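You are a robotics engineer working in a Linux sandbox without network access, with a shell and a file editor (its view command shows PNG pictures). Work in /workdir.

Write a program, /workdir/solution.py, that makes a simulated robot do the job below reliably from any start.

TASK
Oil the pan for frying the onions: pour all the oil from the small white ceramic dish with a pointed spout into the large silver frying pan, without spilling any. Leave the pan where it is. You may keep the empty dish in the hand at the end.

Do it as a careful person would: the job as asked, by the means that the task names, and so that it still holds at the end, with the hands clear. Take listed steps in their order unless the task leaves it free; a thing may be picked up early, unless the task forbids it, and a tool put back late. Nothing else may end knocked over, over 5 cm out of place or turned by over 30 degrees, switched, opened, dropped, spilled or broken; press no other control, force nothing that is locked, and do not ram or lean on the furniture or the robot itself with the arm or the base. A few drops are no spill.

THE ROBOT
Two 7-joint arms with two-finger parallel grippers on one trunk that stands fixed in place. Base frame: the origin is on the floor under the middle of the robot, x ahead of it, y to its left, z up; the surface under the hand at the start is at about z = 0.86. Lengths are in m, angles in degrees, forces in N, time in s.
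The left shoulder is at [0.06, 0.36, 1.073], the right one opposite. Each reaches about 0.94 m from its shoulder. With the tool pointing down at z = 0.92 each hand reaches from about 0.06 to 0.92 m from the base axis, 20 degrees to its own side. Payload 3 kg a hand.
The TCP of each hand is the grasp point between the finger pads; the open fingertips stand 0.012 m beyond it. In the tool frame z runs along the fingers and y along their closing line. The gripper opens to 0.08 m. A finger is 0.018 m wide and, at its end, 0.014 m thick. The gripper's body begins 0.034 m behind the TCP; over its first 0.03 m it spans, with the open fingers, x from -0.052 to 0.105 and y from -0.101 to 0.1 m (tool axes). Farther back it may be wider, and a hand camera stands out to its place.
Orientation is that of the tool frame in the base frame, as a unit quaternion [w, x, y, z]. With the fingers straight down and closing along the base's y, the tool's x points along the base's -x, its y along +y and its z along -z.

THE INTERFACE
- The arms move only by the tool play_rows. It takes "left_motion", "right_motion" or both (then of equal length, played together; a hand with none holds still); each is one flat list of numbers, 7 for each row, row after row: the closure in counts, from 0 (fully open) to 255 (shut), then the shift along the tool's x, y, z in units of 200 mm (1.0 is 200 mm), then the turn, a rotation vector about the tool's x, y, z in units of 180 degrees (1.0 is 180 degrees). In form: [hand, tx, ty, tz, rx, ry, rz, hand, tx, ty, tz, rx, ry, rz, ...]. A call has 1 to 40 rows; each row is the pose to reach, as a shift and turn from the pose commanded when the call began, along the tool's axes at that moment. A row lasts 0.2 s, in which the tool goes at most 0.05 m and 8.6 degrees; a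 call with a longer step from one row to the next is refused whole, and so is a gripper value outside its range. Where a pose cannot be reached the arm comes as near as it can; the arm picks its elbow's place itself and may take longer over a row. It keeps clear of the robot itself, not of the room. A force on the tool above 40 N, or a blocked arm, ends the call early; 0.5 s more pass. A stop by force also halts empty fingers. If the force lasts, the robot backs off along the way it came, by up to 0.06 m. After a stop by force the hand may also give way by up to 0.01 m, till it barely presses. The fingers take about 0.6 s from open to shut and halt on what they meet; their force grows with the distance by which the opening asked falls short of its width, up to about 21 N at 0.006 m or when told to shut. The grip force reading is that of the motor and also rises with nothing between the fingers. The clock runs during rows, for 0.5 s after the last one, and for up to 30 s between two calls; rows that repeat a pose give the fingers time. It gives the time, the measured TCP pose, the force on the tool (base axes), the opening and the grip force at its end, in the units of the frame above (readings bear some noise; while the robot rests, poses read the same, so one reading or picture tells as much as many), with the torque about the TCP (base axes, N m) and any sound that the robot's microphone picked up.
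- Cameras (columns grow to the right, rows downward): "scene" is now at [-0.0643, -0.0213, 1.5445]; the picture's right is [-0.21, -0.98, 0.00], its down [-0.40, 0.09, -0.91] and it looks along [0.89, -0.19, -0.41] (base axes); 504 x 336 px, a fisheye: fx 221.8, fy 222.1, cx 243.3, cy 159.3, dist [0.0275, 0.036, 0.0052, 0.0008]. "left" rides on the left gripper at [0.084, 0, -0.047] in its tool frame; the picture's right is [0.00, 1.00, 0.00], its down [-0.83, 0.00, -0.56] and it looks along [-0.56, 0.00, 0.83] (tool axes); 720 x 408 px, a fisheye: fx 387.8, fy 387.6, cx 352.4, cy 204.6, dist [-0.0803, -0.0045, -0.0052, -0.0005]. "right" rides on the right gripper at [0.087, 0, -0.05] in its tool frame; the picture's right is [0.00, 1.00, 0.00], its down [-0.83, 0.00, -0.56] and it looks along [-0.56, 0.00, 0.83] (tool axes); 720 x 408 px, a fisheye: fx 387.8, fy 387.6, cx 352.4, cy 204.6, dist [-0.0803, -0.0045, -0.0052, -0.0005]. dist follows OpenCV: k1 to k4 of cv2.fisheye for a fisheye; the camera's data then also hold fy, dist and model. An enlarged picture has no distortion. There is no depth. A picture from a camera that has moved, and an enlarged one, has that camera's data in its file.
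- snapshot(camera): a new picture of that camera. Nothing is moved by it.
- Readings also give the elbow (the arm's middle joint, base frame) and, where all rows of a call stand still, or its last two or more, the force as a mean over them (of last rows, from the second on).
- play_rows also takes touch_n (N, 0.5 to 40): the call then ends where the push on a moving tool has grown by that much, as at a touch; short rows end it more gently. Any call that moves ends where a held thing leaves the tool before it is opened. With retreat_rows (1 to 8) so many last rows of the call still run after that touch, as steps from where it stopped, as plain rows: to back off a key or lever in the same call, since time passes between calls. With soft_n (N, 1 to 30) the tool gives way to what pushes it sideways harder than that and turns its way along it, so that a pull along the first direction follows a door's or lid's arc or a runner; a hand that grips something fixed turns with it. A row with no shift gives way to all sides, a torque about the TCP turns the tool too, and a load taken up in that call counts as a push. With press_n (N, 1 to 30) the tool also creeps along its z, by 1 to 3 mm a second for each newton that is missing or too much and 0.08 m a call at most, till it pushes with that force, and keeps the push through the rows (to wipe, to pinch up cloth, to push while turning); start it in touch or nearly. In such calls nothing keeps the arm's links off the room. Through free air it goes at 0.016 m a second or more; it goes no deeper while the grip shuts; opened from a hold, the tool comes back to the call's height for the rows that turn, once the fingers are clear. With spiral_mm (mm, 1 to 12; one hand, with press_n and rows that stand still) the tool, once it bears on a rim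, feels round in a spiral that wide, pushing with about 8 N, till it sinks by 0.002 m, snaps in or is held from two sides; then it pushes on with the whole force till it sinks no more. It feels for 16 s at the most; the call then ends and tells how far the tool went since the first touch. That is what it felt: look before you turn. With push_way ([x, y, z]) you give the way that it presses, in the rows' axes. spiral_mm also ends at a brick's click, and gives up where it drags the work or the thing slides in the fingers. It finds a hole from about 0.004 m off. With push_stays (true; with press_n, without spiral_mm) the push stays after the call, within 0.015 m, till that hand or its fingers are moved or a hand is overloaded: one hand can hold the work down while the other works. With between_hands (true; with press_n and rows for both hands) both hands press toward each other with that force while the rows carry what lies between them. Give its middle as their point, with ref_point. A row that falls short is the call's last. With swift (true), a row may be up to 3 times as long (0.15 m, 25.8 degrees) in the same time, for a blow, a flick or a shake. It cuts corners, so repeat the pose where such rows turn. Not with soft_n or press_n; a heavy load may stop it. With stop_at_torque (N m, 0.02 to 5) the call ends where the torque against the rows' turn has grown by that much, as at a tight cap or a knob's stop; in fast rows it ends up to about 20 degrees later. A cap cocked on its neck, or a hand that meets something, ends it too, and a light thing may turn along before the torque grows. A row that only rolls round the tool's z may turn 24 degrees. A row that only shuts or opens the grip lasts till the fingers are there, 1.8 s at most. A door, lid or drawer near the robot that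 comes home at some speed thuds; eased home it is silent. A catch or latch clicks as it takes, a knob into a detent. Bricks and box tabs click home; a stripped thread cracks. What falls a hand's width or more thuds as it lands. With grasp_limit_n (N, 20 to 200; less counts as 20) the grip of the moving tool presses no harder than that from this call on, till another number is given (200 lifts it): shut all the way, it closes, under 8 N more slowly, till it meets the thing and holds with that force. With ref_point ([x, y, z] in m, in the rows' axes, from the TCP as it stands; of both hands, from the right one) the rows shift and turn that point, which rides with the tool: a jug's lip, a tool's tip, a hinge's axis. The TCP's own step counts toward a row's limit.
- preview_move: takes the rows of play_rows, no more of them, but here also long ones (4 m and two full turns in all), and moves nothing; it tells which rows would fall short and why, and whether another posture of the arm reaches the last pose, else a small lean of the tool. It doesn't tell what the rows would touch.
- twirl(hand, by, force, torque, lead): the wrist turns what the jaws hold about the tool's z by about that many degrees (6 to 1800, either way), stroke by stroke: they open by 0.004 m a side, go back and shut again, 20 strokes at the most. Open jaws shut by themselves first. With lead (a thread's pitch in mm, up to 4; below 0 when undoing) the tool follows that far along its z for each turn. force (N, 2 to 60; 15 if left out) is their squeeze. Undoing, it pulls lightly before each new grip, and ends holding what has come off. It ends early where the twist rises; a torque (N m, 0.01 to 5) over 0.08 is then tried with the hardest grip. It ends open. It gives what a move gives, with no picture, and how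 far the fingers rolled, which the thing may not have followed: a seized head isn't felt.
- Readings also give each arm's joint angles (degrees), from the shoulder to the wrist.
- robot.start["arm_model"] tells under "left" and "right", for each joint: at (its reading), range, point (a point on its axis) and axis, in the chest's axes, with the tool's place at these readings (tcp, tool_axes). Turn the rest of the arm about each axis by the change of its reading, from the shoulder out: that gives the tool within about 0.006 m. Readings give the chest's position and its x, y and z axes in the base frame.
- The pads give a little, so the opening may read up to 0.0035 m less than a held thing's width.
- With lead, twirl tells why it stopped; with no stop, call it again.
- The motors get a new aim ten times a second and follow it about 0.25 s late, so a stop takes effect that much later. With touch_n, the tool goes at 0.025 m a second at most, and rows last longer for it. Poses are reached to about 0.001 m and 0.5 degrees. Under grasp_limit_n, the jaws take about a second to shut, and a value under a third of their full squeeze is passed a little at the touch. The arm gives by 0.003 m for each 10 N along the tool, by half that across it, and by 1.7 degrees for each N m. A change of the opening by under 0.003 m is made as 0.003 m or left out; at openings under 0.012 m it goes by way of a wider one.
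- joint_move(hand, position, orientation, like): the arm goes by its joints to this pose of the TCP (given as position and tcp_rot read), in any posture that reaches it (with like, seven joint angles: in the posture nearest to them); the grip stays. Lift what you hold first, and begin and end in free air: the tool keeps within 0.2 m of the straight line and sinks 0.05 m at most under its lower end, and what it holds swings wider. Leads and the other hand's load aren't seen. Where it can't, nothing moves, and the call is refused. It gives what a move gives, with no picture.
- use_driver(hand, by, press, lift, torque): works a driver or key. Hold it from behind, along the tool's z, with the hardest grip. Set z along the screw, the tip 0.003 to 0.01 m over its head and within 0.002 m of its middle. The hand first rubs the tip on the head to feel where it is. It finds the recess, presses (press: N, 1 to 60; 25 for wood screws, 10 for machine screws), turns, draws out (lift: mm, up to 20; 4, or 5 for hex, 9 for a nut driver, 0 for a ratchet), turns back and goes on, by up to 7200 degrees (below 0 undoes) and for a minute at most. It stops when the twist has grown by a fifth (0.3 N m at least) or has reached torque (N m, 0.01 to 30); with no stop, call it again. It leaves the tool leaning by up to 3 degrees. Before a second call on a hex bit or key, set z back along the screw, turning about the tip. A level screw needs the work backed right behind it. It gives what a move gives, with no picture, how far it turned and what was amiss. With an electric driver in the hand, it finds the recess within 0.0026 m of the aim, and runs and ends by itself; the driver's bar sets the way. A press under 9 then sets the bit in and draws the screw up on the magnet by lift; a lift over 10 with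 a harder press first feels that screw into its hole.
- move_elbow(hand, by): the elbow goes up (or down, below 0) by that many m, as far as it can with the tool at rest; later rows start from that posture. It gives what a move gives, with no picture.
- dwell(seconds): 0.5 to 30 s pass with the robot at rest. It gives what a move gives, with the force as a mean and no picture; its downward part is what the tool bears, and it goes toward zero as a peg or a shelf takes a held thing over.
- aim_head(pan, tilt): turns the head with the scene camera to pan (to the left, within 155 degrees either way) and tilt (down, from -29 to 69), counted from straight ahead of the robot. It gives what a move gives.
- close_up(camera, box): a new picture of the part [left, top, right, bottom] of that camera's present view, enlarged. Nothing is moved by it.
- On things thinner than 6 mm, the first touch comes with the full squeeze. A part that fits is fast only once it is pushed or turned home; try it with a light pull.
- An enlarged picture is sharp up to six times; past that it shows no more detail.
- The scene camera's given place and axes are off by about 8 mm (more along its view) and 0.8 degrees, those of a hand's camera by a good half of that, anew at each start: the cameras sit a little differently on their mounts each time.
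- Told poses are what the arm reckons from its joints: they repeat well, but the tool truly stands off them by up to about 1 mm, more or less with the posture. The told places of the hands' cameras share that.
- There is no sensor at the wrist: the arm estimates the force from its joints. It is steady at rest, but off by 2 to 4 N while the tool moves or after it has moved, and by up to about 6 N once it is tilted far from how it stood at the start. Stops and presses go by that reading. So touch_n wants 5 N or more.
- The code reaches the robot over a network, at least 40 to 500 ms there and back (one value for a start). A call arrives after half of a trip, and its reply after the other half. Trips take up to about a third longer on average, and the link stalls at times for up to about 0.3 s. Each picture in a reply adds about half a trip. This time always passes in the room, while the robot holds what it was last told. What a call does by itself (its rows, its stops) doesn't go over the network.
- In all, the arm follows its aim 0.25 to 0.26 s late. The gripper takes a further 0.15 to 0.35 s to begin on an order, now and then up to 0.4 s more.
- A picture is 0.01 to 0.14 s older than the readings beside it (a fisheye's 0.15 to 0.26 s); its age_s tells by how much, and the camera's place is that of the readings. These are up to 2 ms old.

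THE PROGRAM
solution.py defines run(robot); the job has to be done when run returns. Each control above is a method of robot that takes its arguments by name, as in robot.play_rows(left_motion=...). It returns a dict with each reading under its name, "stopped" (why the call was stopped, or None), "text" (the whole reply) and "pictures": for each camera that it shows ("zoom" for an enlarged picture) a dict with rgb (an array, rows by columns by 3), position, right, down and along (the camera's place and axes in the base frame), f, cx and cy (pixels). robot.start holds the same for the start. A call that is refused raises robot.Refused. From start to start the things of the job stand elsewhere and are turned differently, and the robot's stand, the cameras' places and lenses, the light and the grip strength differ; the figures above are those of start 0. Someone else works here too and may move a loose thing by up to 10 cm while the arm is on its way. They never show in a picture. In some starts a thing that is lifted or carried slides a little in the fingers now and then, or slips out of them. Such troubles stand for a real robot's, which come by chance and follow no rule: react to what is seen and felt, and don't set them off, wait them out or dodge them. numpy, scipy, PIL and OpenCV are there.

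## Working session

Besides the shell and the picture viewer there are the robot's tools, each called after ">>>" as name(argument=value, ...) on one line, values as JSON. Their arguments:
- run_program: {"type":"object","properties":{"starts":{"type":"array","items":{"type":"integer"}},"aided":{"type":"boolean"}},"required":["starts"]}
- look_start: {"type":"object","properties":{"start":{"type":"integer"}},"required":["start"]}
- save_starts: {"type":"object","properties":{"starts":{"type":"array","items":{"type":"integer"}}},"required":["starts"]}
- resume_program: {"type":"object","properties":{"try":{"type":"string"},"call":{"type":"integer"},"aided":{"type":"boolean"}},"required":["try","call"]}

Start 0 reads:
t: 0.0
left_position: [0.5007, 0.238, 1.27]
left_tcp_rot: [0.0, 0.0, 1.0, 0.0]
left_wrist_force: [0.0, 0.0, 0.0]
left_torque: [0.0, 0.0, 0.0]
left_grip_width: 0.0799
left_finger_force: 0.1
left_joint angles: [6.5, -17.5, 7.4, 108.1, 2.2, 89.4, 13.5]
left_elbow: [0.042, 0.3509, 1.3991]
right_position: [0.4633, -0.1443, 1.2679]
right_tcp_rot: [0.0, 0.0, 1.0, 0.0]
right_wrist_force: [0.0, 0.0, 0.0]
right_torque: [0.0, 0.0, 0.0]
right_grip_width: 0.0799
right_finger_force: 0.1
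right_joint angles: [17.0, -17.7, 9.2, 108.4, 2.8, 89.1, 25.7]
right_elbow: [0.039, -0.3528, 1.3989]
chest position: [0.0, 0.0, 1.073]
chest axes: [[1.0, 0.0, 0.0], [0.0, 1.0, 0.0], [0.0, 0.0, 1.0]]
head pan, tilt: [-12.1, 24.3]
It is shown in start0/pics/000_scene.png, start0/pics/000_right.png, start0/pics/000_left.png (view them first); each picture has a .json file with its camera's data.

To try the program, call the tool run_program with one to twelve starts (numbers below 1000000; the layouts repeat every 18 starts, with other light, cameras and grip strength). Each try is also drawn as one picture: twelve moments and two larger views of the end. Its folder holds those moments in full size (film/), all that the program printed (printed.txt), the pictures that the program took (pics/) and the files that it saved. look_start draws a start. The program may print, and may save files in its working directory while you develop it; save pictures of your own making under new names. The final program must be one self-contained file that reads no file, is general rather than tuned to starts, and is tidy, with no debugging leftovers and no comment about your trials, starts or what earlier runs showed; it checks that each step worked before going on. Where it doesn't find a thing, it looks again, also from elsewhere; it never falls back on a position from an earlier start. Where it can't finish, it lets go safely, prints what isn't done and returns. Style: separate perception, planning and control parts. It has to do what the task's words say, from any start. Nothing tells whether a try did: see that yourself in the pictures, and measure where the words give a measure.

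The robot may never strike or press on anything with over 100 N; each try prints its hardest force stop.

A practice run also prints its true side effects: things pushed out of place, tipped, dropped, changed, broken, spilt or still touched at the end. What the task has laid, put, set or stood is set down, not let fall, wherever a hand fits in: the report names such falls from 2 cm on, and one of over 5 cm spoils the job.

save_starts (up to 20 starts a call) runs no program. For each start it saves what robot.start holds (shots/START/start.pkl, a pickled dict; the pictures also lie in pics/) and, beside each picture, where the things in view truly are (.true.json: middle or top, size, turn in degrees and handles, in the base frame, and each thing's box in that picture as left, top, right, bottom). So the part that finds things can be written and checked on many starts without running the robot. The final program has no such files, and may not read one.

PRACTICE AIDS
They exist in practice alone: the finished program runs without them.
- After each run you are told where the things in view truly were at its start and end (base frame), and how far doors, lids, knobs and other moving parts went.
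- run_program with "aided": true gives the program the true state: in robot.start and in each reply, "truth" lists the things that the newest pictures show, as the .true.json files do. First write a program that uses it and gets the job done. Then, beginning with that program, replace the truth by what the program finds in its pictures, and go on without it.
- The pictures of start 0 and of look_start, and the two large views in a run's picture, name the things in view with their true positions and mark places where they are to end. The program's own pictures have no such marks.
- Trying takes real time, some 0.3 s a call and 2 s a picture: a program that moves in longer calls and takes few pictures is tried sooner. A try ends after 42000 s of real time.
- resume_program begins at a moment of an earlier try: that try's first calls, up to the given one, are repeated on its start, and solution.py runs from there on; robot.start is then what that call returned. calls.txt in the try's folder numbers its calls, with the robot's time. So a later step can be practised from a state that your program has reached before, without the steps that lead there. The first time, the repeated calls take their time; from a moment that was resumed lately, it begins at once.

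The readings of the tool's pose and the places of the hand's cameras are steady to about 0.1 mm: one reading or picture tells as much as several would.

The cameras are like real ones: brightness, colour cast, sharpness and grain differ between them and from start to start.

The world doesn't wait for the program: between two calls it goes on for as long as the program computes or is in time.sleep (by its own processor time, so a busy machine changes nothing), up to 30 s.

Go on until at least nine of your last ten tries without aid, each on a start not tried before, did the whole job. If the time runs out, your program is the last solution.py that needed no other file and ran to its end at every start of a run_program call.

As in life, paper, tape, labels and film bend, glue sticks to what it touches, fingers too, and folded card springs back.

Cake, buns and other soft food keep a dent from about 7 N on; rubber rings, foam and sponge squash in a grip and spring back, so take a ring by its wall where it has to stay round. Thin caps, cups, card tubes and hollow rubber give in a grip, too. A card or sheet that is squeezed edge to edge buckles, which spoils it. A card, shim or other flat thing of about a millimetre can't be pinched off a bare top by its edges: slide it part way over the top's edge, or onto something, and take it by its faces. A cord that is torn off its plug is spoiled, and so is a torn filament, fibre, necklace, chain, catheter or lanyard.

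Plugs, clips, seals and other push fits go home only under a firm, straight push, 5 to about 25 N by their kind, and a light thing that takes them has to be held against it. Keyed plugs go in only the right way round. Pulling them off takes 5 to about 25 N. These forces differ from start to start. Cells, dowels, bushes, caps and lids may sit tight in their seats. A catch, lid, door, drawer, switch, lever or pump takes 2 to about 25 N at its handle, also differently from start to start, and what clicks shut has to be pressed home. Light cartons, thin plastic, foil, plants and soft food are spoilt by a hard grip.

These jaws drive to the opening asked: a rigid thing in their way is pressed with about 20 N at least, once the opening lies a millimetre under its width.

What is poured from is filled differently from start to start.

```bash
cd /workdir; ls -laR . | head -50; cat start0/pics/*.json
```

```text
.:
total 16
drwxr-xr-x  4 agent agent 4096 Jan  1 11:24 .
drwxr-xr-x 22 root  root  4096 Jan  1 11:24 ..
drwxr-xr-x  2 agent agent 4096 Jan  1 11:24 pics
drwxr-xr-x  3 agent agent 4096 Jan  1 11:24 start0

./pics:
total 8
drwxr-xr-x 2 agent agent 4096 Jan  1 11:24 .
drwxr-xr-x 4 agent agent 4096 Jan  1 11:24 ..

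./start0:
total 12
drwxr-xr-x 3 agent agent 4096 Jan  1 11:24 .
drwxr-xr-x 4 agent agent 4096 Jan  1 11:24 ..
drwxr-xr-x 2 agent agent 4096 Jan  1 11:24 pics

./start0/pics:
total 1140
drwxr-xr-x 2 agent agent   4096 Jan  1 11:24 .
drwxr-xr-x 3 agent agent   4096 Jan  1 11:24 ..
-rw-r--r-- 1 agent agent    274 Jan  1  1970 000_left.json
-rw-r--r-- 1 agent agent 458496 Jan  1  1970 000_left.png
-rw-r--r-- 1 agent agent    270 Jan  1  1970 000_right.json
-rw-r--r-- 1 agent agent 432524 Jan  1  1970 000_right.png
-rw-r--r-- 1 agent agent    275 Jan  1  1970 000_scene.json
-rw-r--r-- 1 agent agent 249949 Jan  1  1970 000_scene.png
{"position": [0.4175, 0.2373, 1.3167], "right": [-0.0025, 1.0, 0.0005], "down": [0.8271, 0.0017, 0.5621], "along": [0.5621, 0.0018, -0.8271], "f": 387.8, "cx": 352.4, "cy": 204.6, "fy": 387.6, "dist": [-0.0803, -0.0045, -0.0052, -0.0005], "model": "fisheye", "age_s": 0.226}{"position": [0.377, -0.1426, 1.3195], "right": [-0.0024, 1.0, -0.0003], "down": [0.827, 0.0021, 0.5622], "along": [0.5622, 0.001, -0.827], "f": 387.8, "cx": 352.4, "cy": 204.6, "fy": 387.6, "dist": [-0.0803, -0.0045, -0.0052, -0.0005], "model": "fisheye", "age_s": 0.2}{"position": [-0.0643, -0.0213, 1.5445], "right": [-0.2092, -0.9779, 0.0], "down": [-0.4025, 0.0861, -0.9113], "along": [0.8912, -0.1907, -0.4117], "f": 221.8, "cx": 243.3, "cy": 159.3, "fy": 222.1, "dist": [0.0275, 0.036, 0.0052, 0.0008], "model": "fisheye", "age_s": 0.247}
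```

View /workdir/start0/pics/000_scene.png

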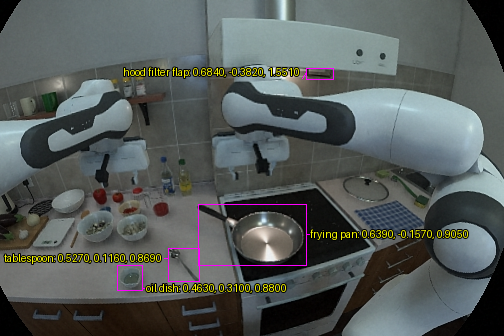

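View /workdir/start0/pics/000_right.png

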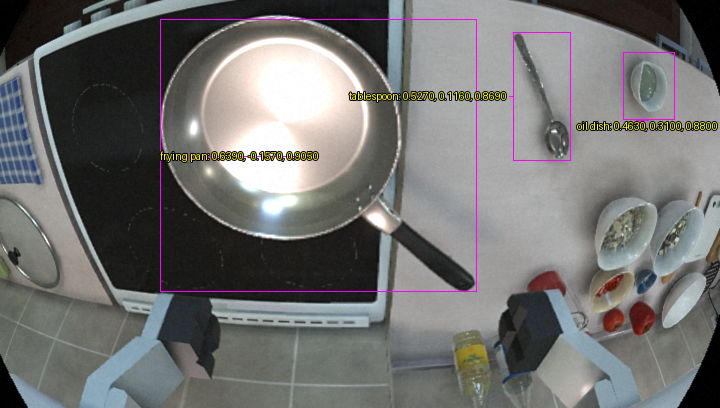

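View /workdir/start0/pics/000_left.png

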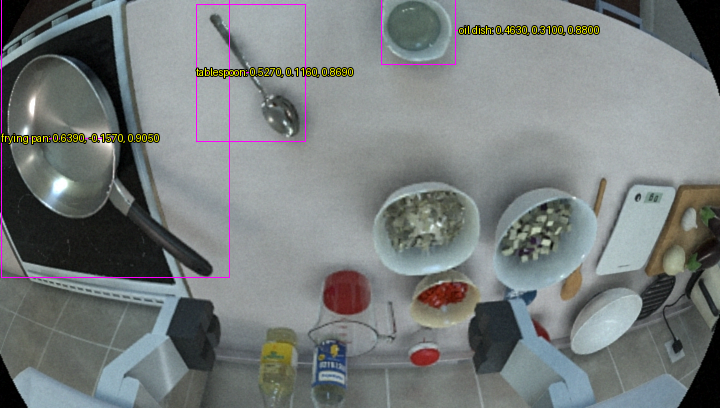

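>>> save_starts(starts=[0,1,2,3,4,5,6,7,8,9,10,11,12,13,14,15,16,17])

```text
shots/0: start.pkl, pics/000_scene.true.json, pics/000_right.true.json, pics/000_left.true.json
shots/1: start.pkl, pics/000_scene.true.json, pics/000_right.true.json, pics/000_left.true.json
shots/2: start.pkl, pics/000_scene.true.json, pics/000_right.true.json, pics/000_left.true.json
shots/3: start.pkl, pics/000_scene.true.json, pics/000_right.true.json, pics/000_left.true.json
shots/4: start.pkl, pics/000_scene.true.json, pics/000_right.true.json, pics/000_left.true.json
shots/5: start.pkl, pics/000_scene.true.json, pics/000_right.true.json, pics/000_left.true.json
shots/6: start.pkl, pics/000_scene.true.json, pics/000_right.true.json, pics/000_left.true.json
shots/7: start.pkl, pics/000_scene.true.json, pics/000_right.true.json, pics/000_left.true.json
shots/8: start.pkl, pics/000_scene.true.json, pics/000_right.true.json, pics/000_left.true.json
shots/9: start.pkl, pics/000_scene.true.json, pics/000_right.true.json, pics/000_left.true.json
shots/10: start.pkl, pics/000_scene.true.json, pics/000_right.true.json, pics/000_left.true.json
shots/11: start.pkl, pics/000_scene.true.json, pics/000_right.true.json, pics/000_left.true.json
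shots/12: start.pkl, pics/000_scene.true.json, pics/000_right.true.json, pics/000_left.true.json
shots/13: start.pkl, pics/000_scene.true.json, pics/000_right.true.json, pics/000_left.true.json
shots/14: start.pkl, pics/000_scene.true.json, pics/000_right.true.json, pics/000_left.true.json
shots/15: start.pkl, pics/000_scene.true.json, pics/000_right.true.json, pics/000_left.true.json
shots/16: start.pkl, pics/000_scene.true.json, pics/000_right.true.json, pics/000_left.true.json
shots/17: start.pkl, pics/000_scene.true.json, pics/000_right.true.json, pics/000_left.true.json
```

```bash
cd /workdir; ls -R shots | head -40; nproc; free -g; python3 -c "import sys,numpy,scipy,cv2,PIL;print(sys.version,numpy.__version__,scipy.__version__,cv2.__version__)"; pip list 2>/dev/null
```

```text
shots:
0
1
10
11
12
13
14
15
16
17
2
3
4
5
6
7
8
9

shots/0:
pics
start.pkl

shots/0/pics:
000_left.json
000_left.png
000_left.true.json
000_right.json
000_right.png
000_right.true.json
000_scene.json
000_scene.png
000_scene.true.json

shots/1:
pics
start.pkl

shots/1/pics:
2
               total        used        free      shared  buff/cache   available
Mem:               3           0           3           0           0           3
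Swap:              0           0           0
3.13.15 (main, Aug  5 2026, 12:25:43) [GCC 15.3.0] 2.3.5 1.16.1 4.12.0
```

```bash
cd /workdir; cat shots/0/pics/*.true.json; echo; python3 -c "
import pickle,pprint
d=pickle.load(open('shots/0/start.pkl','rb'))
for k,v in d.items():
    if k=='pictures':
        for c,p in v.items(): print(c,{a:(b.shape if a=='rgb' else b) for a,b in p.items()})
    else: print(k, repr(v))
"
python3 - <<E
from PIL import Image
for cam,(w,h),n in (('scene',(504,336),3),('left',(720,408),3),('right',(720,408),3)):
  for part in range(2):
    im=Image.new('RGB',(w*3,h*3))
    for i in range(9):
        im.paste(Image.open(f'shots/{i+9*part}/pics/000_{cam}.png'),((i%3)*w,(i//3)*h))
    im.save(f'pics/m_{cam}{part}.png')
E
```

```text
{"time_s": 0.0, "things": [{"name": "oil dish", "centre": [0.463, 0.31, 0.88], "size": [0.098, 0.08, 0.041], "yaw": -135.0, "tilt": 0, "foot_top_z": [0.86, 0.901], "box": [381, -6, 455, 64]}, {"name": "frying pan", "centre": [0.639, -0.157, 0.905], "size": [0.496, 0.291, 0.091], "yaw": 50.0, "tilt": 0, "foot_top_z": [0.86, 0.951], "handles": [[0.742, -0.035, 0.935]], "box": [1, -1, 229, 277]}, {"name": "tablespoon", "centre": [0.527, 0.116, 0.869], "size": [0.199, 0.042, 0.018], "yaw": 31.0, "tilt": 0, "foot_top_z": [0.86, 0.878], "handles": [[0.503, 0.102, 0.869]], "box": [196, 4, 305, 141]}, {"name": "hood filter flap", "centre": [0.684, -0.382, 1.551], "handles": [[0.548, -0.382, 1.525]], "moves": "turns", "axis": [0.0, -1.0, 0.0], "pivot": [0.832, -0.382, 1.55], "now": 0.2, "shut_open": [0.0, 80.0]}]}{"time_s": 0.0, "things": [{"name": "oil dish", "centre": [0.463, 0.31, 0.88], "size": [0.098, 0.08, 0.041], "yaw": -135.0, "tilt": 0, "foot_top_z": [0.86, 0.901], "box": [623, 52, 674, 119]}, {"name": "frying pan",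 "centre": [0.639, -0.157, 0.905], "size": [0.496, 0.291, 0.091], "yaw": 50.0, "tilt": 0, "foot_top_z": [0.86, 0.951], "handles": [[0.742, -0.035, 0.935]], "box": [160, 19, 476, 291]}, {"name": "tablespoon", "centre": [0.527, 0.116, 0.869], "size": [0.199, 0.042, 0.018], "yaw": 31.0, "tilt": 0, "foot_top_z": [0.86, 0.878], "handles": [[0.503, 0.102, 0.869]], "box": [513, 32, 570, 160]}, {"name": "hood filter flap", "centre": [0.684, -0.382, 1.551], "handles": [[0.548, -0.382, 1.525]], "moves": "turns", "axis": [0.0, -1.0, 0.0], "pivot": [0.832, -0.382, 1.55], "now": 0.2, "shut_open": [0.0, 80.0]}]}{"time_s": 0.0, "things": [{"name": "oil dish", "centre": [0.463, 0.31, 0.88], "size": [0.098, 0.08, 0.041], "yaw": -135.0, "tilt": 0, "foot_top_z": [0.86, 0.901], "box": [117, 265, 142, 290]}, {"name": "frying pan", "centre": [0.639, -0.157, 0.905], "size": [0.496, 0.291, 0.091], "yaw": 50.0, "tilt": 0, "foot_top_z": [0.86, 0.951], "handles": [[0.742, -0.035, 0.935]], "box": [198, 204, 306, 265]}, {"name": "tablespoon", "centre": [0.527, 0.116, 0.869], "size": [0.199, 0.042, 0.018], "yaw": 31.0, "tilt": 0, "foot_top_z": [0.86, 0.878], "handles": [[0.503, 0.102, 0.869]], "box": [168, 248, 199, 281]}, {"name": "hood filter flap", "centre": [0.684, -0.382, 1.551], "handles": [[0.548, -0.382, 1.525]], "moves": "turns", "axis": [0.0, -1.0, 0.0], "pivot": [0.832, -0.382, 1.55], "now": 0.2, "shut_open": [0.0, 80.0], "box": [306, 68, 333, 79]}]}
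stopped None
text 't: 0.0\nleft_position: [0.5007, 0.238, 1.27]\nleft_tcp_rot: [0.0, 0.0, 1.0, 0.0]\nleft_wrist_force: [0.0, 0.0, 0.0]\nleft_torque: [0.0, 0.0, 0.0]\nleft_grip_width: 0.0799\nleft_finger_force: 0.1\nleft_joint angles: [6.5, -17.5, 7.4, 108.1, 2.2, 89.4, 13.5]\nleft_elbow: [0.042, 0.3509, 1.3991]\nright_position: [0.4633, -0.1443, 1.2679]\nright_tcp_rot: [0.0, 0.0, 1.0, 0.0]\nright_wrist_force: [0.0, 0.0, 0.0]\nright_torque: [0.0, 0.0, 0.0]\nright_grip_width: 0.0799\nright_finger_force: 0.1\nright_joint angles: [17.0, -17.7, 9.2, 108.4, 2.8, 89.1, 25.7]\nright_elbow: [0.039, -0.3528, 1.3989]\nchest position: [0.0, 0.0, 1.073]\nchest axes: [[1.0, 0.0, 0.0], [0.0, 1.0, 0.0], [0.0, 0.0, 1.0]]\nhead pan, tilt: [-12.1, 24.3]'
t 0.0
left_position [0.5007, 0.238, 1.27]
left_tcp_rot [0.0, 0.0, 1.0, 0.0]
left_wrist_force [0.0, 0.0, 0.0]
left_torque [0.0, 0.0, 0.0]
left_grip_width 0.0799
left_finger_force 0.1
left_joint angles [6.5, -17.5, 7.4, 108.1, 2.2, 89.4, 13.5]
left_elbow [0.042, 0.3509, 1.3991]
right_position [0.4633, -0.1443, 1.2679]
right_tcp_rot [0.0, 0.0, 1.0, 0.0]
right_wrist_force [0.0, 0.0, 0.0]
right_torque [0.0, 0.0, 0.0]
right_grip_width 0.0799
right_finger_force 0.1
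right_joint angles [17.0, -17.7, 9.2, 108.4, 2.8, 89.1, 25.7]
right_elbow [0.039, -0.3528, 1.3989]
chest position [0.0, 0.0, 1.073]
chest axes [[1.0, 0.0, 0.0], [0.0, 1.0, 0.0], [0.0, 0.0, 1.0]]
head pan, tilt [-12.1, 24.3]
scene {'position': array([-0.0643, -0.0213,  1.5445]), 'right': array([-0.2092, -0.9779,  0.    ]), 'down': array([-0.4025,  0.0861, -0.9113]), 'along': array([ 0.8912, -0.1907, -0.4117]), 'f': 221.8, 'cx': 243.3, 'cy': 159.3, 'fy': 222.1, 'dist': array([0.0275, 0.036 , 0.0052, 0.0008]), 'model': 'fisheye', 'age_s': 0.247, 'rgb': (336, 504, 3)}
right {'position': array([ 0.377 , -0.1426,  1.3195]), 'right': array([-2.4e-03,  1.0e+00, -3.0e-04]), 'down': array([0.827 , 0.0021, 0.5622]), 'along': array([ 0.5622,  0.001 , -0.827 ]), 'f': 387.8, 'cx': 352.4, 'cy': 204.6, 'fy': 387.6, 'dist': array([-0.0803, -0.0045, -0.0052, -0.0005]), 'model': 'fisheye', 'age_s': 0.2, 'rgb': (408, 720, 3)}
left {'position': array([0.4175, 0.2373, 1.3167]), 'right': array([-2.5e-03,  1.0e+00,  5.0e-04]), 'down': array([0.8271, 0.0017, 0.5621]), 'along': array([ 0.5621,  0.0018, -0.8271]), 'f': 387.8, 'cx': 352.4, 'cy': 204.6, 'fy': 387.6, 'dist': array([-0.0803, -0.0045, -0.0052, -0.0005]), 'model': 'fisheye', 'age_s': 0.226, 'rgb': (408, 720, 3)}
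arm_model {'left': {'at': [6.5, -17.53, 7.38, 108.06, 2.2, 89.37, 13.51], 'range': [[-164.0, 164.0], [-99.0, 99.0], [-164.0, 164.0], [6.0, 174.0], [-164.0, 164.0], [-33.0, 179.0], [-209.0, 119.0]], 'point': [[0.06, 0.36, 0.0], [0.06, 0.36, 0.0], [-0.0346, 0.3708, 0.3013], [0.0417, 0.3514, 0.326], [0.4153, 0.2584, 0.404], [0.4153, 0.2584, 0.404], [0.5008, 0.2379, 0.2969]], 'axis': [[0.0, 0.0, -1.0], [0.1131, 0.9936, 0.0], [0.2993, -0.0341, -0.9536], [0.2339, 0.9715, 0.0387], [-0.9723, 0.2336, 0.0116], [0.2336, 0.9723, 0.0003], [0.0004, -0.0004, 1.0]], 'slides': [False, False, False, False, False, False, False], 'tcp': [0.5007, 0.2379, 0.1969], 'tool_axes': [[-1.0, -0.0001, 0.0004], [-0.0001, 1.0, 0.0004], [-0.0004, 0.0004, -1.0]]}, 'right': {'at': [16.97, -17.67, 9.18, 108.38, 2.76, 89.11, 25.68], 'range': [[-164.0, 164.0], [-99.0, 99.0], [-164.0, 164.0], [6.0, 174.0], [-164.0, 164.0], [-33.0, 179.0], [-209.0, 119.0]], 'point': [[0.06, -0.36, 0.0], [0.06, -0.36, 0.0], [-0.0318, -0.388, 0.3011], [0.0386, -0.3528, 0.3258], [0.3841, -0.1822, 0.402], [0.3841, -0.1822, 0.402], [0.4634, -0.1441, 0.295]], 'axis': [[0.0, 0.0, 1.0], [-0.2918, 0.9565, 0.0], [-0.2904, -0.0886, 0.9528], [-0.4335, 0.8998, -0.0484], [0.9011, 0.4333, -0.0161], [-0.4333, 0.9012, -0.0002], [-0.0003, -0.0004, -1.0]], 'slides': [False, False, False, False, False, False, False], 'tcp': [0.4633, -0.1442, 0.195], 'tool_axes': [[-1.0, 0.0, 0.0003], [0.0, 1.0, -0.0004], [-0.0003, -0.0004, -1.0]]}}
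```

View /workdir/pics/m_scene0.png

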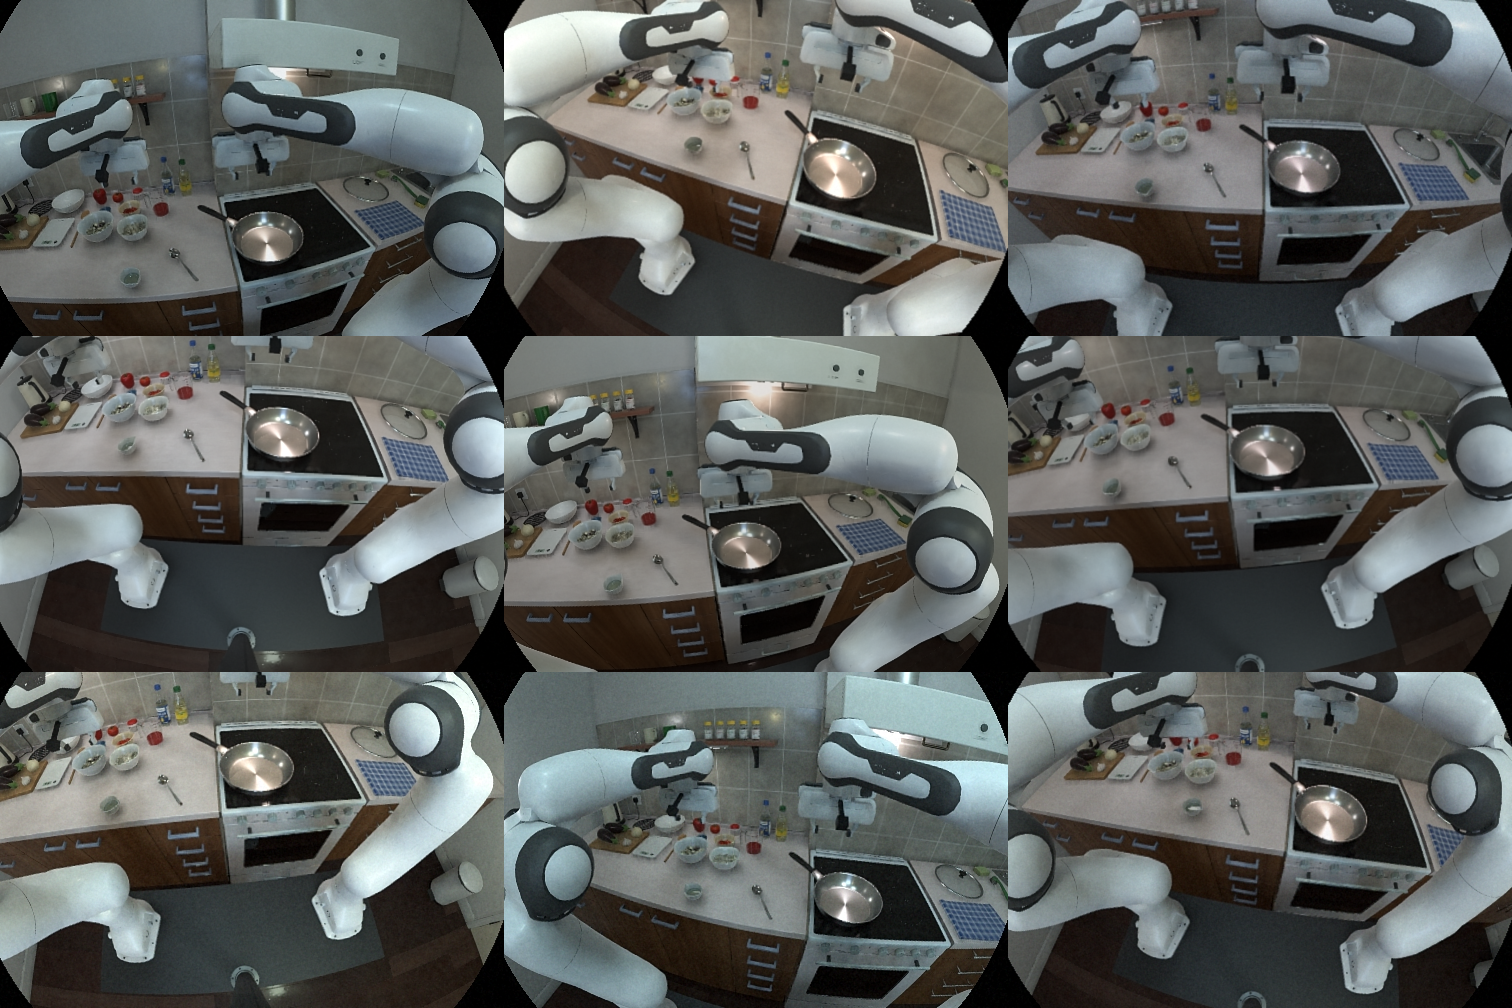

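View /workdir/pics/m_scene1.png

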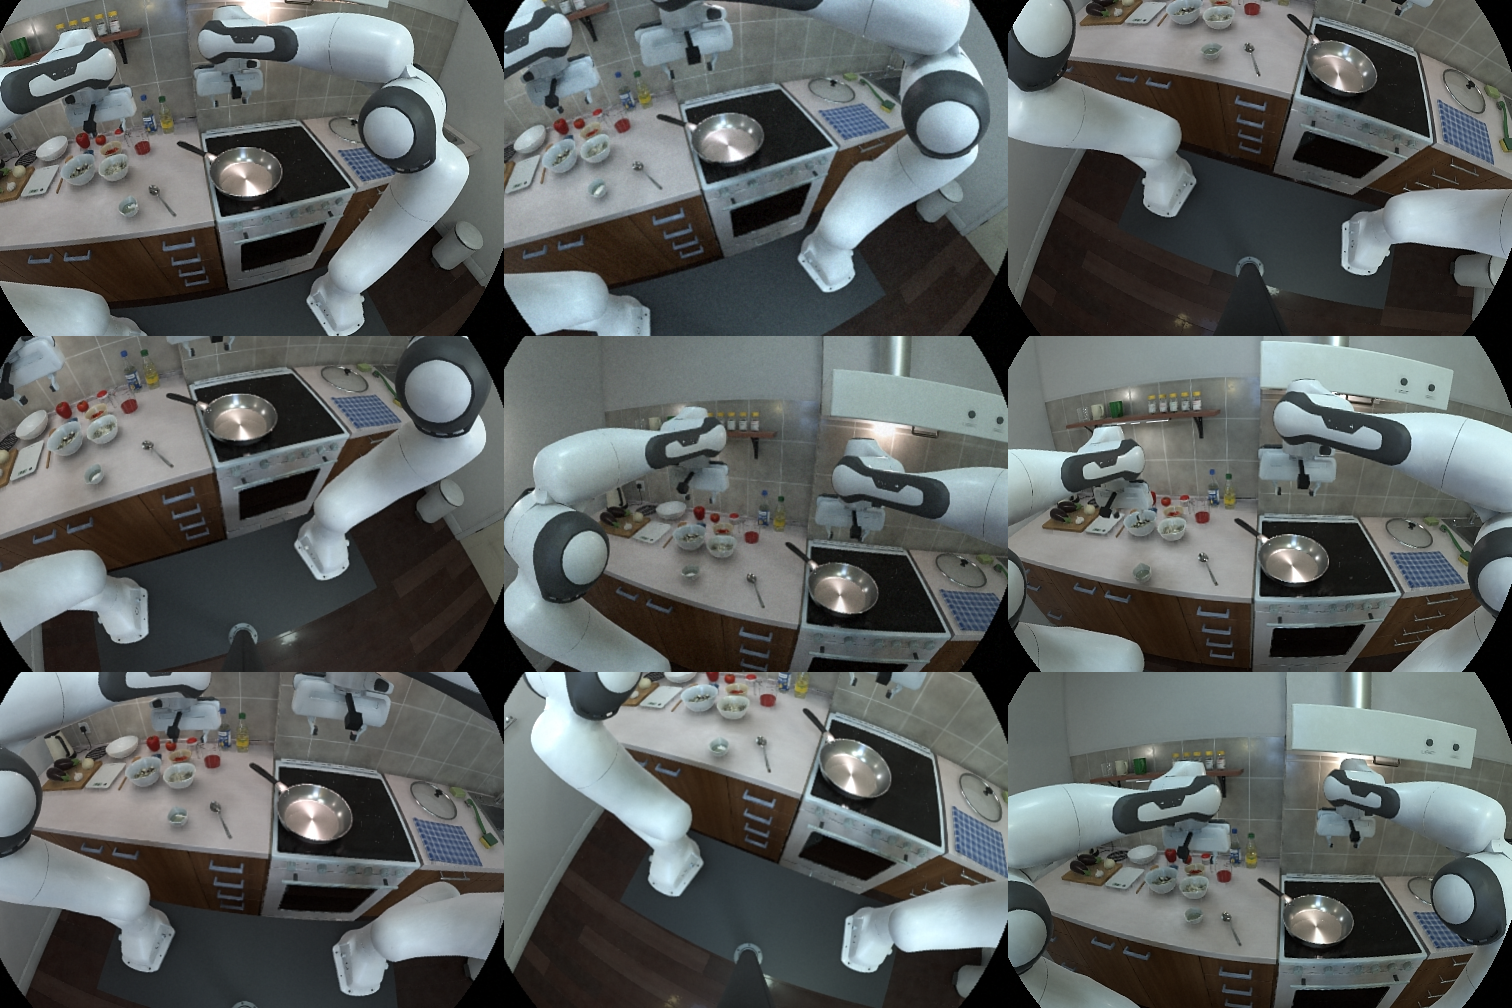

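```bash
cd /workdir; python3 - <<E
import json,pickle
for s in range(18):
    d=pickle.load(open(f'shots/{s}/start.pkl','rb'))
    t=json.load(open(f'shots/{s}/pics/000_scene.true.json'))
    print(s,d['left_position'],d['left_tcp_rot'],d['right_position'],d['right_tcp_rot'],d['head pan, tilt'],d['chest position'])
    for th in t['things']:
        print('    ',th['name'],th['centre'],th.get('size'),th.get('yaw'),th.get('foot_top_z'),th.get('handles'))
E
```

```text
0 [0.5007, 0.238, 1.27] [0.0, 0.0, 1.0, 0.0] [0.4633, -0.1443, 1.2679] [0.0, 0.0, 1.0, 0.0] [-12.1, 24.3] [0.0, 0.0, 1.073]
     oil dish [0.463, 0.31, 0.88] [0.098, 0.08, 0.041] -135.0 [0.86, 0.901] None
     frying pan [0.639, -0.157, 0.905] [0.496, 0.291, 0.091] 50.0 [0.86, 0.951] [[0.742, -0.035, 0.935]]
     tablespoon [0.527, 0.116, 0.869] [0.199, 0.042, 0.018] 31.0 [0.86, 0.878] [[0.503, 0.102, 0.869]]
     hood filter flap [0.684, -0.382, 1.551] None None None [[0.548, -0.382, 1.525]]
1 [0.4263, 0.3469, 1.1965] [0.0, 0.0, 1.0, 0.0] [0.4096, -0.0269, 1.2918] [0.0, 0.0, 1.0, 0.0] [19.0, 46.8] [-0.0002, -0.0001, 1.0731]
     oil dish [0.454, 0.443, 0.88] [0.098, 0.08, 0.041] -131.0 [0.86, 0.901] None
     frying pan [0.589, -0.057, 0.905] [0.496, 0.291, 0.091] 50.0 [0.86, 0.951] [[0.692, 0.065, 0.935]]
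     tablespoon [0.477, 0.216, 0.869] [0.199, 0.042, 0.018] 31.0 [0.86, 0.878] [[0.453, 0.202, 0.869]]
     onion bowl [0.685, 0.445, 0.895] [0.148, 0.148, 0.069] -78.0 [0.86, 0.929] None
     hood filter flap [0.634, -0.282, 1.551] None None None [[0.498, -0.282, 1.525]]
2 [0.4272, 0.3513, 1.2615] [0.0, 0.0, 1.0, 0.0] [0.4069, -0.0516, 1.2851] [0.0, 0.001, 1.0, 0.001] [1.9, 41.8] [0.0, 0.0, 1.073]
     oil dish [0.446, 0.434, 0.88] [0.098, 0.08, 0.041] -151.0 [0.86, 0.901] None
     frying pan [0.639, -0.107, 0.905] [0.496, 0.291, 0.091] 50.0 [0.86, 0.951] [[0.742, 0.015, 0.935]]
     tablespoon [0.527, 0.166, 0.869] [0.199, 0.042, 0.018] 31.0 [0.86, 0.878] [[0.503, 0.152, 0.869]]
3 [0.4349, 0.4736, 1.243] [0.0, 0.0, 1.0, 0.0] [0.4821, -0.0537, 1.2574] [0.0, 0.0, 1.0, 0.0] [2.1, 58.7] [0.0001, 0.0001, 1.073]
     oil dish [0.513, 0.506, 0.88] [0.098, 0.08, 0.041] -33.0 [0.86, 0.901] None
     frying pan [0.639, -0.057, 0.905] [0.496, 0.291, 0.091] 50.0 [0.86, 0.951] [[0.742, 0.065, 0.935]]
     hood filter flap [0.684, -0.282, 1.551] None None None [[0.548, -0.282, 1.525]]
4 [0.5715, 0.312, 1.2631] [0.0, 0.0, 1.0, 0.0] [0.47, -0.1192, 1.2163] [-0.001, 0.0, 1.0, 0.0] [-13.0, 29.6] [-0.0, -0.0, 1.0729]
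     oil dish [0.502, 0.365, 0.88] [0.098, 0.08, 0.041] -33.0 [0.86, 0.901] None
     frying pan [0.689, -0.107, 0.905] [0.496, 0.291, 0.091] 50.0 [0.86, 0.951] [[0.792, 0.015, 0.935]]
     oven temperature knob [0.432, -0.107, 0.811] None None None [[0.431, -0.107, 0.811]]
     tablespoon [0.577, 0.166, 0.869] [0.199, 0.042, 0.018] 31.0 [0.86, 0.878] [[0.553, 0.152, 0.869]]
     oven mode knob [0.432, -0.222, 0.811] None None None [[0.431, -0.222, 0.811]]
     onion bowl [0.785, 0.395, 0.895] [0.148, 0.148, 0.069] -78.0 [0.86, 0.929] None
5 [0.464, 0.4557, 1.1935] [0.0, 0.0, 1.0, 0.0] [0.4785, -0.0803, 1.2384] [0.0, 0.0, 1.0, 0.0] [-5.5, 53.1] [-0.0001, -0.0, 1.0731]
     oil dish [0.455, 0.488, 0.88] [0.098, 0.08, 0.041] -135.0 [0.86, 0.901] None
     frying pan [0.639, -0.057, 0.905] [0.496, 0.291, 0.091] 50.0 [0.86, 0.951] [[0.742, 0.065, 0.935]]
     tablespoon [0.527, 0.216, 0.869] [0.199, 0.042, 0.018] 31.0 [0.86, 0.878] [[0.503, 0.202, 0.869]]
     onion bowl [0.735, 0.445, 0.895] [0.148, 0.148, 0.069] -78.0 [0.86, 0.929] None
     hood filter flap [0.684, -0.282, 1.551] None None None [[0.548, -0.282, 1.525]]
     oven temperature knob [0.382, -0.057, 0.811] None None None [[0.38, -0.057, 0.811]]
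     aubergine bowl [0.75, 0.635, 0.903] [0.184, 0.184, 0.086] -90.0 [0.86, 0.946] None
     oven mode knob [0.382, -0.172, 0.811] None None None [[0.38, -0.172, 0.811]]
6 [0.4428, 0.4102, 1.1978] [0.0, 0.0, 1.0, 0.0] [0.5732, -0.1137, 1.2215] [0.0, 0.001, 1.0, 0.0] [-7.3, 58.0] [-0.0, -0.0001, 1.073]
     oil dish [0.467, 0.456, 0.88] [0.098, 0.08, 0.041] -97.0 [0.86, 0.901] None
     frying pan [0.639, -0.057, 0.905] [0.496, 0.291, 0.091] 50.0 [0.86, 0.951] [[0.742, 0.065, 0.935]]
     hood filter flap [0.684, -0.282, 1.551] None None None [[0.548, -0.282, 1.525]]
     tablespoon [0.527, 0.216, 0.869] [0.199, 0.042, 0.018] 31.0 [0.86, 0.878] [[0.503, 0.202, 0.869]]
     onion bowl [0.735, 0.445, 0.895] [0.148, 0.148, 0.069] -78.0 [0.86, 0.929] None
7 [0.5253, 0.3613, 1.243] [0.0, 0.001, 1.0, 0.0] [0.4787, -0.083, 1.2763] [0.0, 0.001, 1.0, 0.0] [13.7, 28.4] [0.0001, -0.0, 1.0731]
     oil dish [0.542, 0.411, 0.88] [0.098, 0.08, 0.041] 66.0 [0.86, 0.901] None
     frying pan [0.689, -0.157, 0.905] [0.496, 0.291, 0.091] 50.0 [0.86, 0.951] [[0.792, -0.035, 0.935]]
     onion bowl [0.785, 0.345, 0.895] [0.148, 0.148, 0.069] -78.0 [0.86, 0.929] None
     tablespoon [0.577, 0.116, 0.869] [0.199, 0.042, 0.018] 31.0 [0.86, 0.878] [[0.553, 0.102, 0.869]]
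8 [0.4166, 0.3285, 1.2087] [0.0, 0.0, 1.0, 0.0] [0.6071, -0.0924, 1.2108] [0.001, 0.001, 1.0, 0.0] [10.5, 51.8] [0.0, -0.0002, 1.0729]
     oil dish [0.472, 0.357, 0.88] [0.098, 0.08, 0.041] -107.0 [0.86, 0.901] None
     frying pan [0.589, -0.107, 0.905] [0.496, 0.291, 0.091] 50.0 [0.86, 0.951] [[0.692, 0.015, 0.935]]
     tablespoon [0.477, 0.166, 0.869] [0.199, 0.042, 0.018] 31.0 [0.86, 0.878] [[0.453, 0.152, 0.869]]
     hood filter flap [0.634, -0.332, 1.551] None None None [[0.498, -0.332, 1.525]]
     onion bowl [0.685, 0.395, 0.895] [0.148, 0.148, 0.069] -78.0 [0.86, 0.929] None
9 [0.5032, 0.2466, 1.2243] [0.0, 0.001, 1.0, 0.0] [0.5602, -0.132, 1.2265] [0.0, 0.0, 1.0, 0.0] [-13.8, 39.2] [0.0, -0.0, 1.073]
     oil dish [0.503, 0.295, 0.88] [0.098, 0.08, 0.041] -8.0 [0.86, 0.901] None
     frying pan [0.639, -0.107, 0.905] [0.496, 0.291, 0.091] 50.0 [0.86, 0.951] [[0.742, 0.015, 0.935]]
     tablespoon [0.527, 0.166, 0.869] [0.199, 0.042, 0.018] 31.0 [0.86, 0.878] [[0.503, 0.152, 0.869]]
     hood filter flap [0.684, -0.332, 1.551] None None None [[0.548, -0.332, 1.525]]
     onion bowl [0.735, 0.395, 0.895] [0.148, 0.148, 0.069] -78.0 [0.86, 0.929] None
10 [0.5068, 0.268, 1.2495] [0.0, 0.0, 1.0, 0.0] [0.404, -0.0736, 1.2982] [0.0, 0.0, 1.0, 0.0] [-19.4, 47.1] [-0.0001, -0.0001, 1.0729]
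     oil dish [0.51, 0.373, 0.88] [0.098, 0.08, 0.041] -173.0 [0.86, 0.901] None
     frying pan [0.639, -0.107, 0.905] [0.496, 0.291, 0.091] 50.0 [0.86, 0.951] [[0.742, 0.015, 0.935]]
     tablespoon [0.527, 0.166, 0.869] [0.199, 0.042, 0.018] 31.0 [0.86, 0.878] [[0.503, 0.152, 0.869]]
     onion bowl [0.735, 0.395, 0.895] [0.148, 0.148, 0.069] -78.0 [0.86, 0.929] None
11 [0.4714, 0.398, 1.2924] [0.0, 0.0, 1.0, 0.0] [0.4665, -0.1328, 1.2597] [0.0, 0.0, 1.0, -0.001] [17.7, 66.9] [0.0001, 0.0002, 1.0728]
     oil dish [0.558, 0.385, 0.88] [0.098, 0.08, 0.041] -62.0 [0.86, 0.901] None
     frying pan [0.689, -0.057, 0.905] [0.496, 0.291, 0.091] 50.0 [0.86, 0.951] [[0.792, 0.065, 0.935]]
12 [0.434, 0.3128, 1.2874] [0.001, -0.001, 1.0, 0.0] [0.4692, -0.1231, 1.2528] [0.0, 0.0, 1.0, 0.0] [-18.8, 60.1] [0.0001, 0.0002, 1.0729]
     oil dish [0.501, 0.38, 0.88] [0.098, 0.08, 0.041] 154.0 [0.86, 0.901] None
     frying pan [0.639, -0.157, 0.905] [0.496, 0.291, 0.091] 50.0 [0.86, 0.951] [[0.742, -0.035, 0.935]]
     hood filter flap [0.684, -0.382, 1.551] None None None [[0.548, -0.382, 1.525]]
13 [0.5203, 0.3507, 1.2816] [0.0, 0.001, 1.0, 0.0] [0.5131, -0.1164, 1.2154] [0.0, 0.0, 1.0, 0.0] [15.0, 22.0] [0.0002, -0.0001, 1.073]
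     oil dish [0.579, 0.462, 0.88] [0.098, 0.08, 0.041] -36.0 [0.86, 0.901] None
     frying pan [0.689, -0.107, 0.905] [0.496, 0.291, 0.091] 50.0 [0.86, 0.951] [[0.792, 0.015, 0.935]]
     oven temperature knob [0.432, -0.107, 0.811] None None None [[0.43, -0.107, 0.811]]
     oven mode knob [0.432, -0.222, 0.811] None None None [[0.43, -0.222, 0.811]]
14 [0.4547, 0.4292, 1.1897] [-0.001, 0.0, 1.0, 0.0] [0.4772, -0.0869, 1.283] [0.0, 0.0, 1.0, 0.0] [2.9, 27.2] [-0.0001, 0.0002, 1.073]
     oil dish [0.491, 0.48, 0.88] [0.098, 0.08, 0.041] 29.0 [0.86, 0.901] None
     frying pan [0.689, -0.057, 0.905] [0.496, 0.291, 0.091] 50.0 [0.86, 0.951] [[0.792, 0.065, 0.935]]
     tablespoon [0.577, 0.216, 0.869] [0.199, 0.042, 0.018] 31.0 [0.86, 0.878] [[0.553, 0.202, 0.869]]
     hood filter flap [0.734, -0.282, 1.551] None None None [[0.598, -0.282, 1.525]]
     onion bowl [0.785, 0.445, 0.895] [0.148, 0.148, 0.069] -78.0 [0.86, 0.929] None
15 [0.4996, 0.2444, 1.1929] [0.0, 0.0, 1.0, 0.0] [0.3873, -0.1363, 1.2907] [0.001, 0.0, 1.0, 0.001] [6.3, 51.0] [-0.0002, 0.0, 1.073]
     oil dish [0.457, 0.333, 0.88] [0.098, 0.08, 0.041] 34.0 [0.86, 0.901] None
     frying pan [0.589, -0.107, 0.905] [0.496, 0.291, 0.091] 50.0 [0.86, 0.951] [[0.692, 0.015, 0.935]]
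     tablespoon [0.477, 0.166, 0.869] [0.199, 0.042, 0.018] 31.0 [0.86, 0.878] [[0.453, 0.152, 0.869]]
     onion bowl [0.685, 0.395, 0.895] [0.148, 0.148, 0.069] -78.0 [0.86, 0.929] None
     hood filter flap [0.634, -0.332, 1.551] None None None [[0.498, -0.332, 1.525]]
16 [0.5549, 0.3451, 1.2976] [0.0, 0.0, 1.0, 0.0] [0.4815, -0.0595, 1.2589] [0.0, 0.0, 1.0, 0.0] [22.1, 63.6] [-0.0, -0.0001, 1.0732]
     oil dish [0.477, 0.389, 0.88] [0.098, 0.08, 0.041] 21.0 [0.86, 0.901] None
     frying pan [0.639, -0.057, 0.905] [0.496, 0.291, 0.091] 50.0 [0.86, 0.951] [[0.742, 0.065, 0.935]]
     tablespoon [0.527, 0.216, 0.869] [0.199, 0.042, 0.018] 31.0 [0.86, 0.878] [[0.503, 0.202, 0.869]]
17 [0.4866, 0.2317, 1.2388] [0.0, 0.0, 1.0, 0.0] [0.6217, -0.2303, 1.2474] [0.0, 0.0, 1.0, 0.0] [6.2, 21.4] [-0.0001, -0.0001, 1.073]
     oil dish [0.6, 0.338, 0.88] [0.098, 0.08, 0.041] 167.0 [0.86, 0.901] None
     frying pan [0.689, -0.107, 0.905] [0.496, 0.291, 0.091] 50.0 [0.86, 0.951] [[0.792, 0.015, 0.935]]
     hood filter flap [0.734, -0.332, 1.551] None None None [[0.598, -0.332, 1.525]]
     tablespoon [0.577, 0.166, 0.869] [0.199, 0.042, 0.018] 31.0 [0.86, 0.878] [[0.553, 0.152, 0.869]]
     hood light button [0.553, -0.448, 1.607] None None None [[0.549, -0.448, 1.607]]
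```

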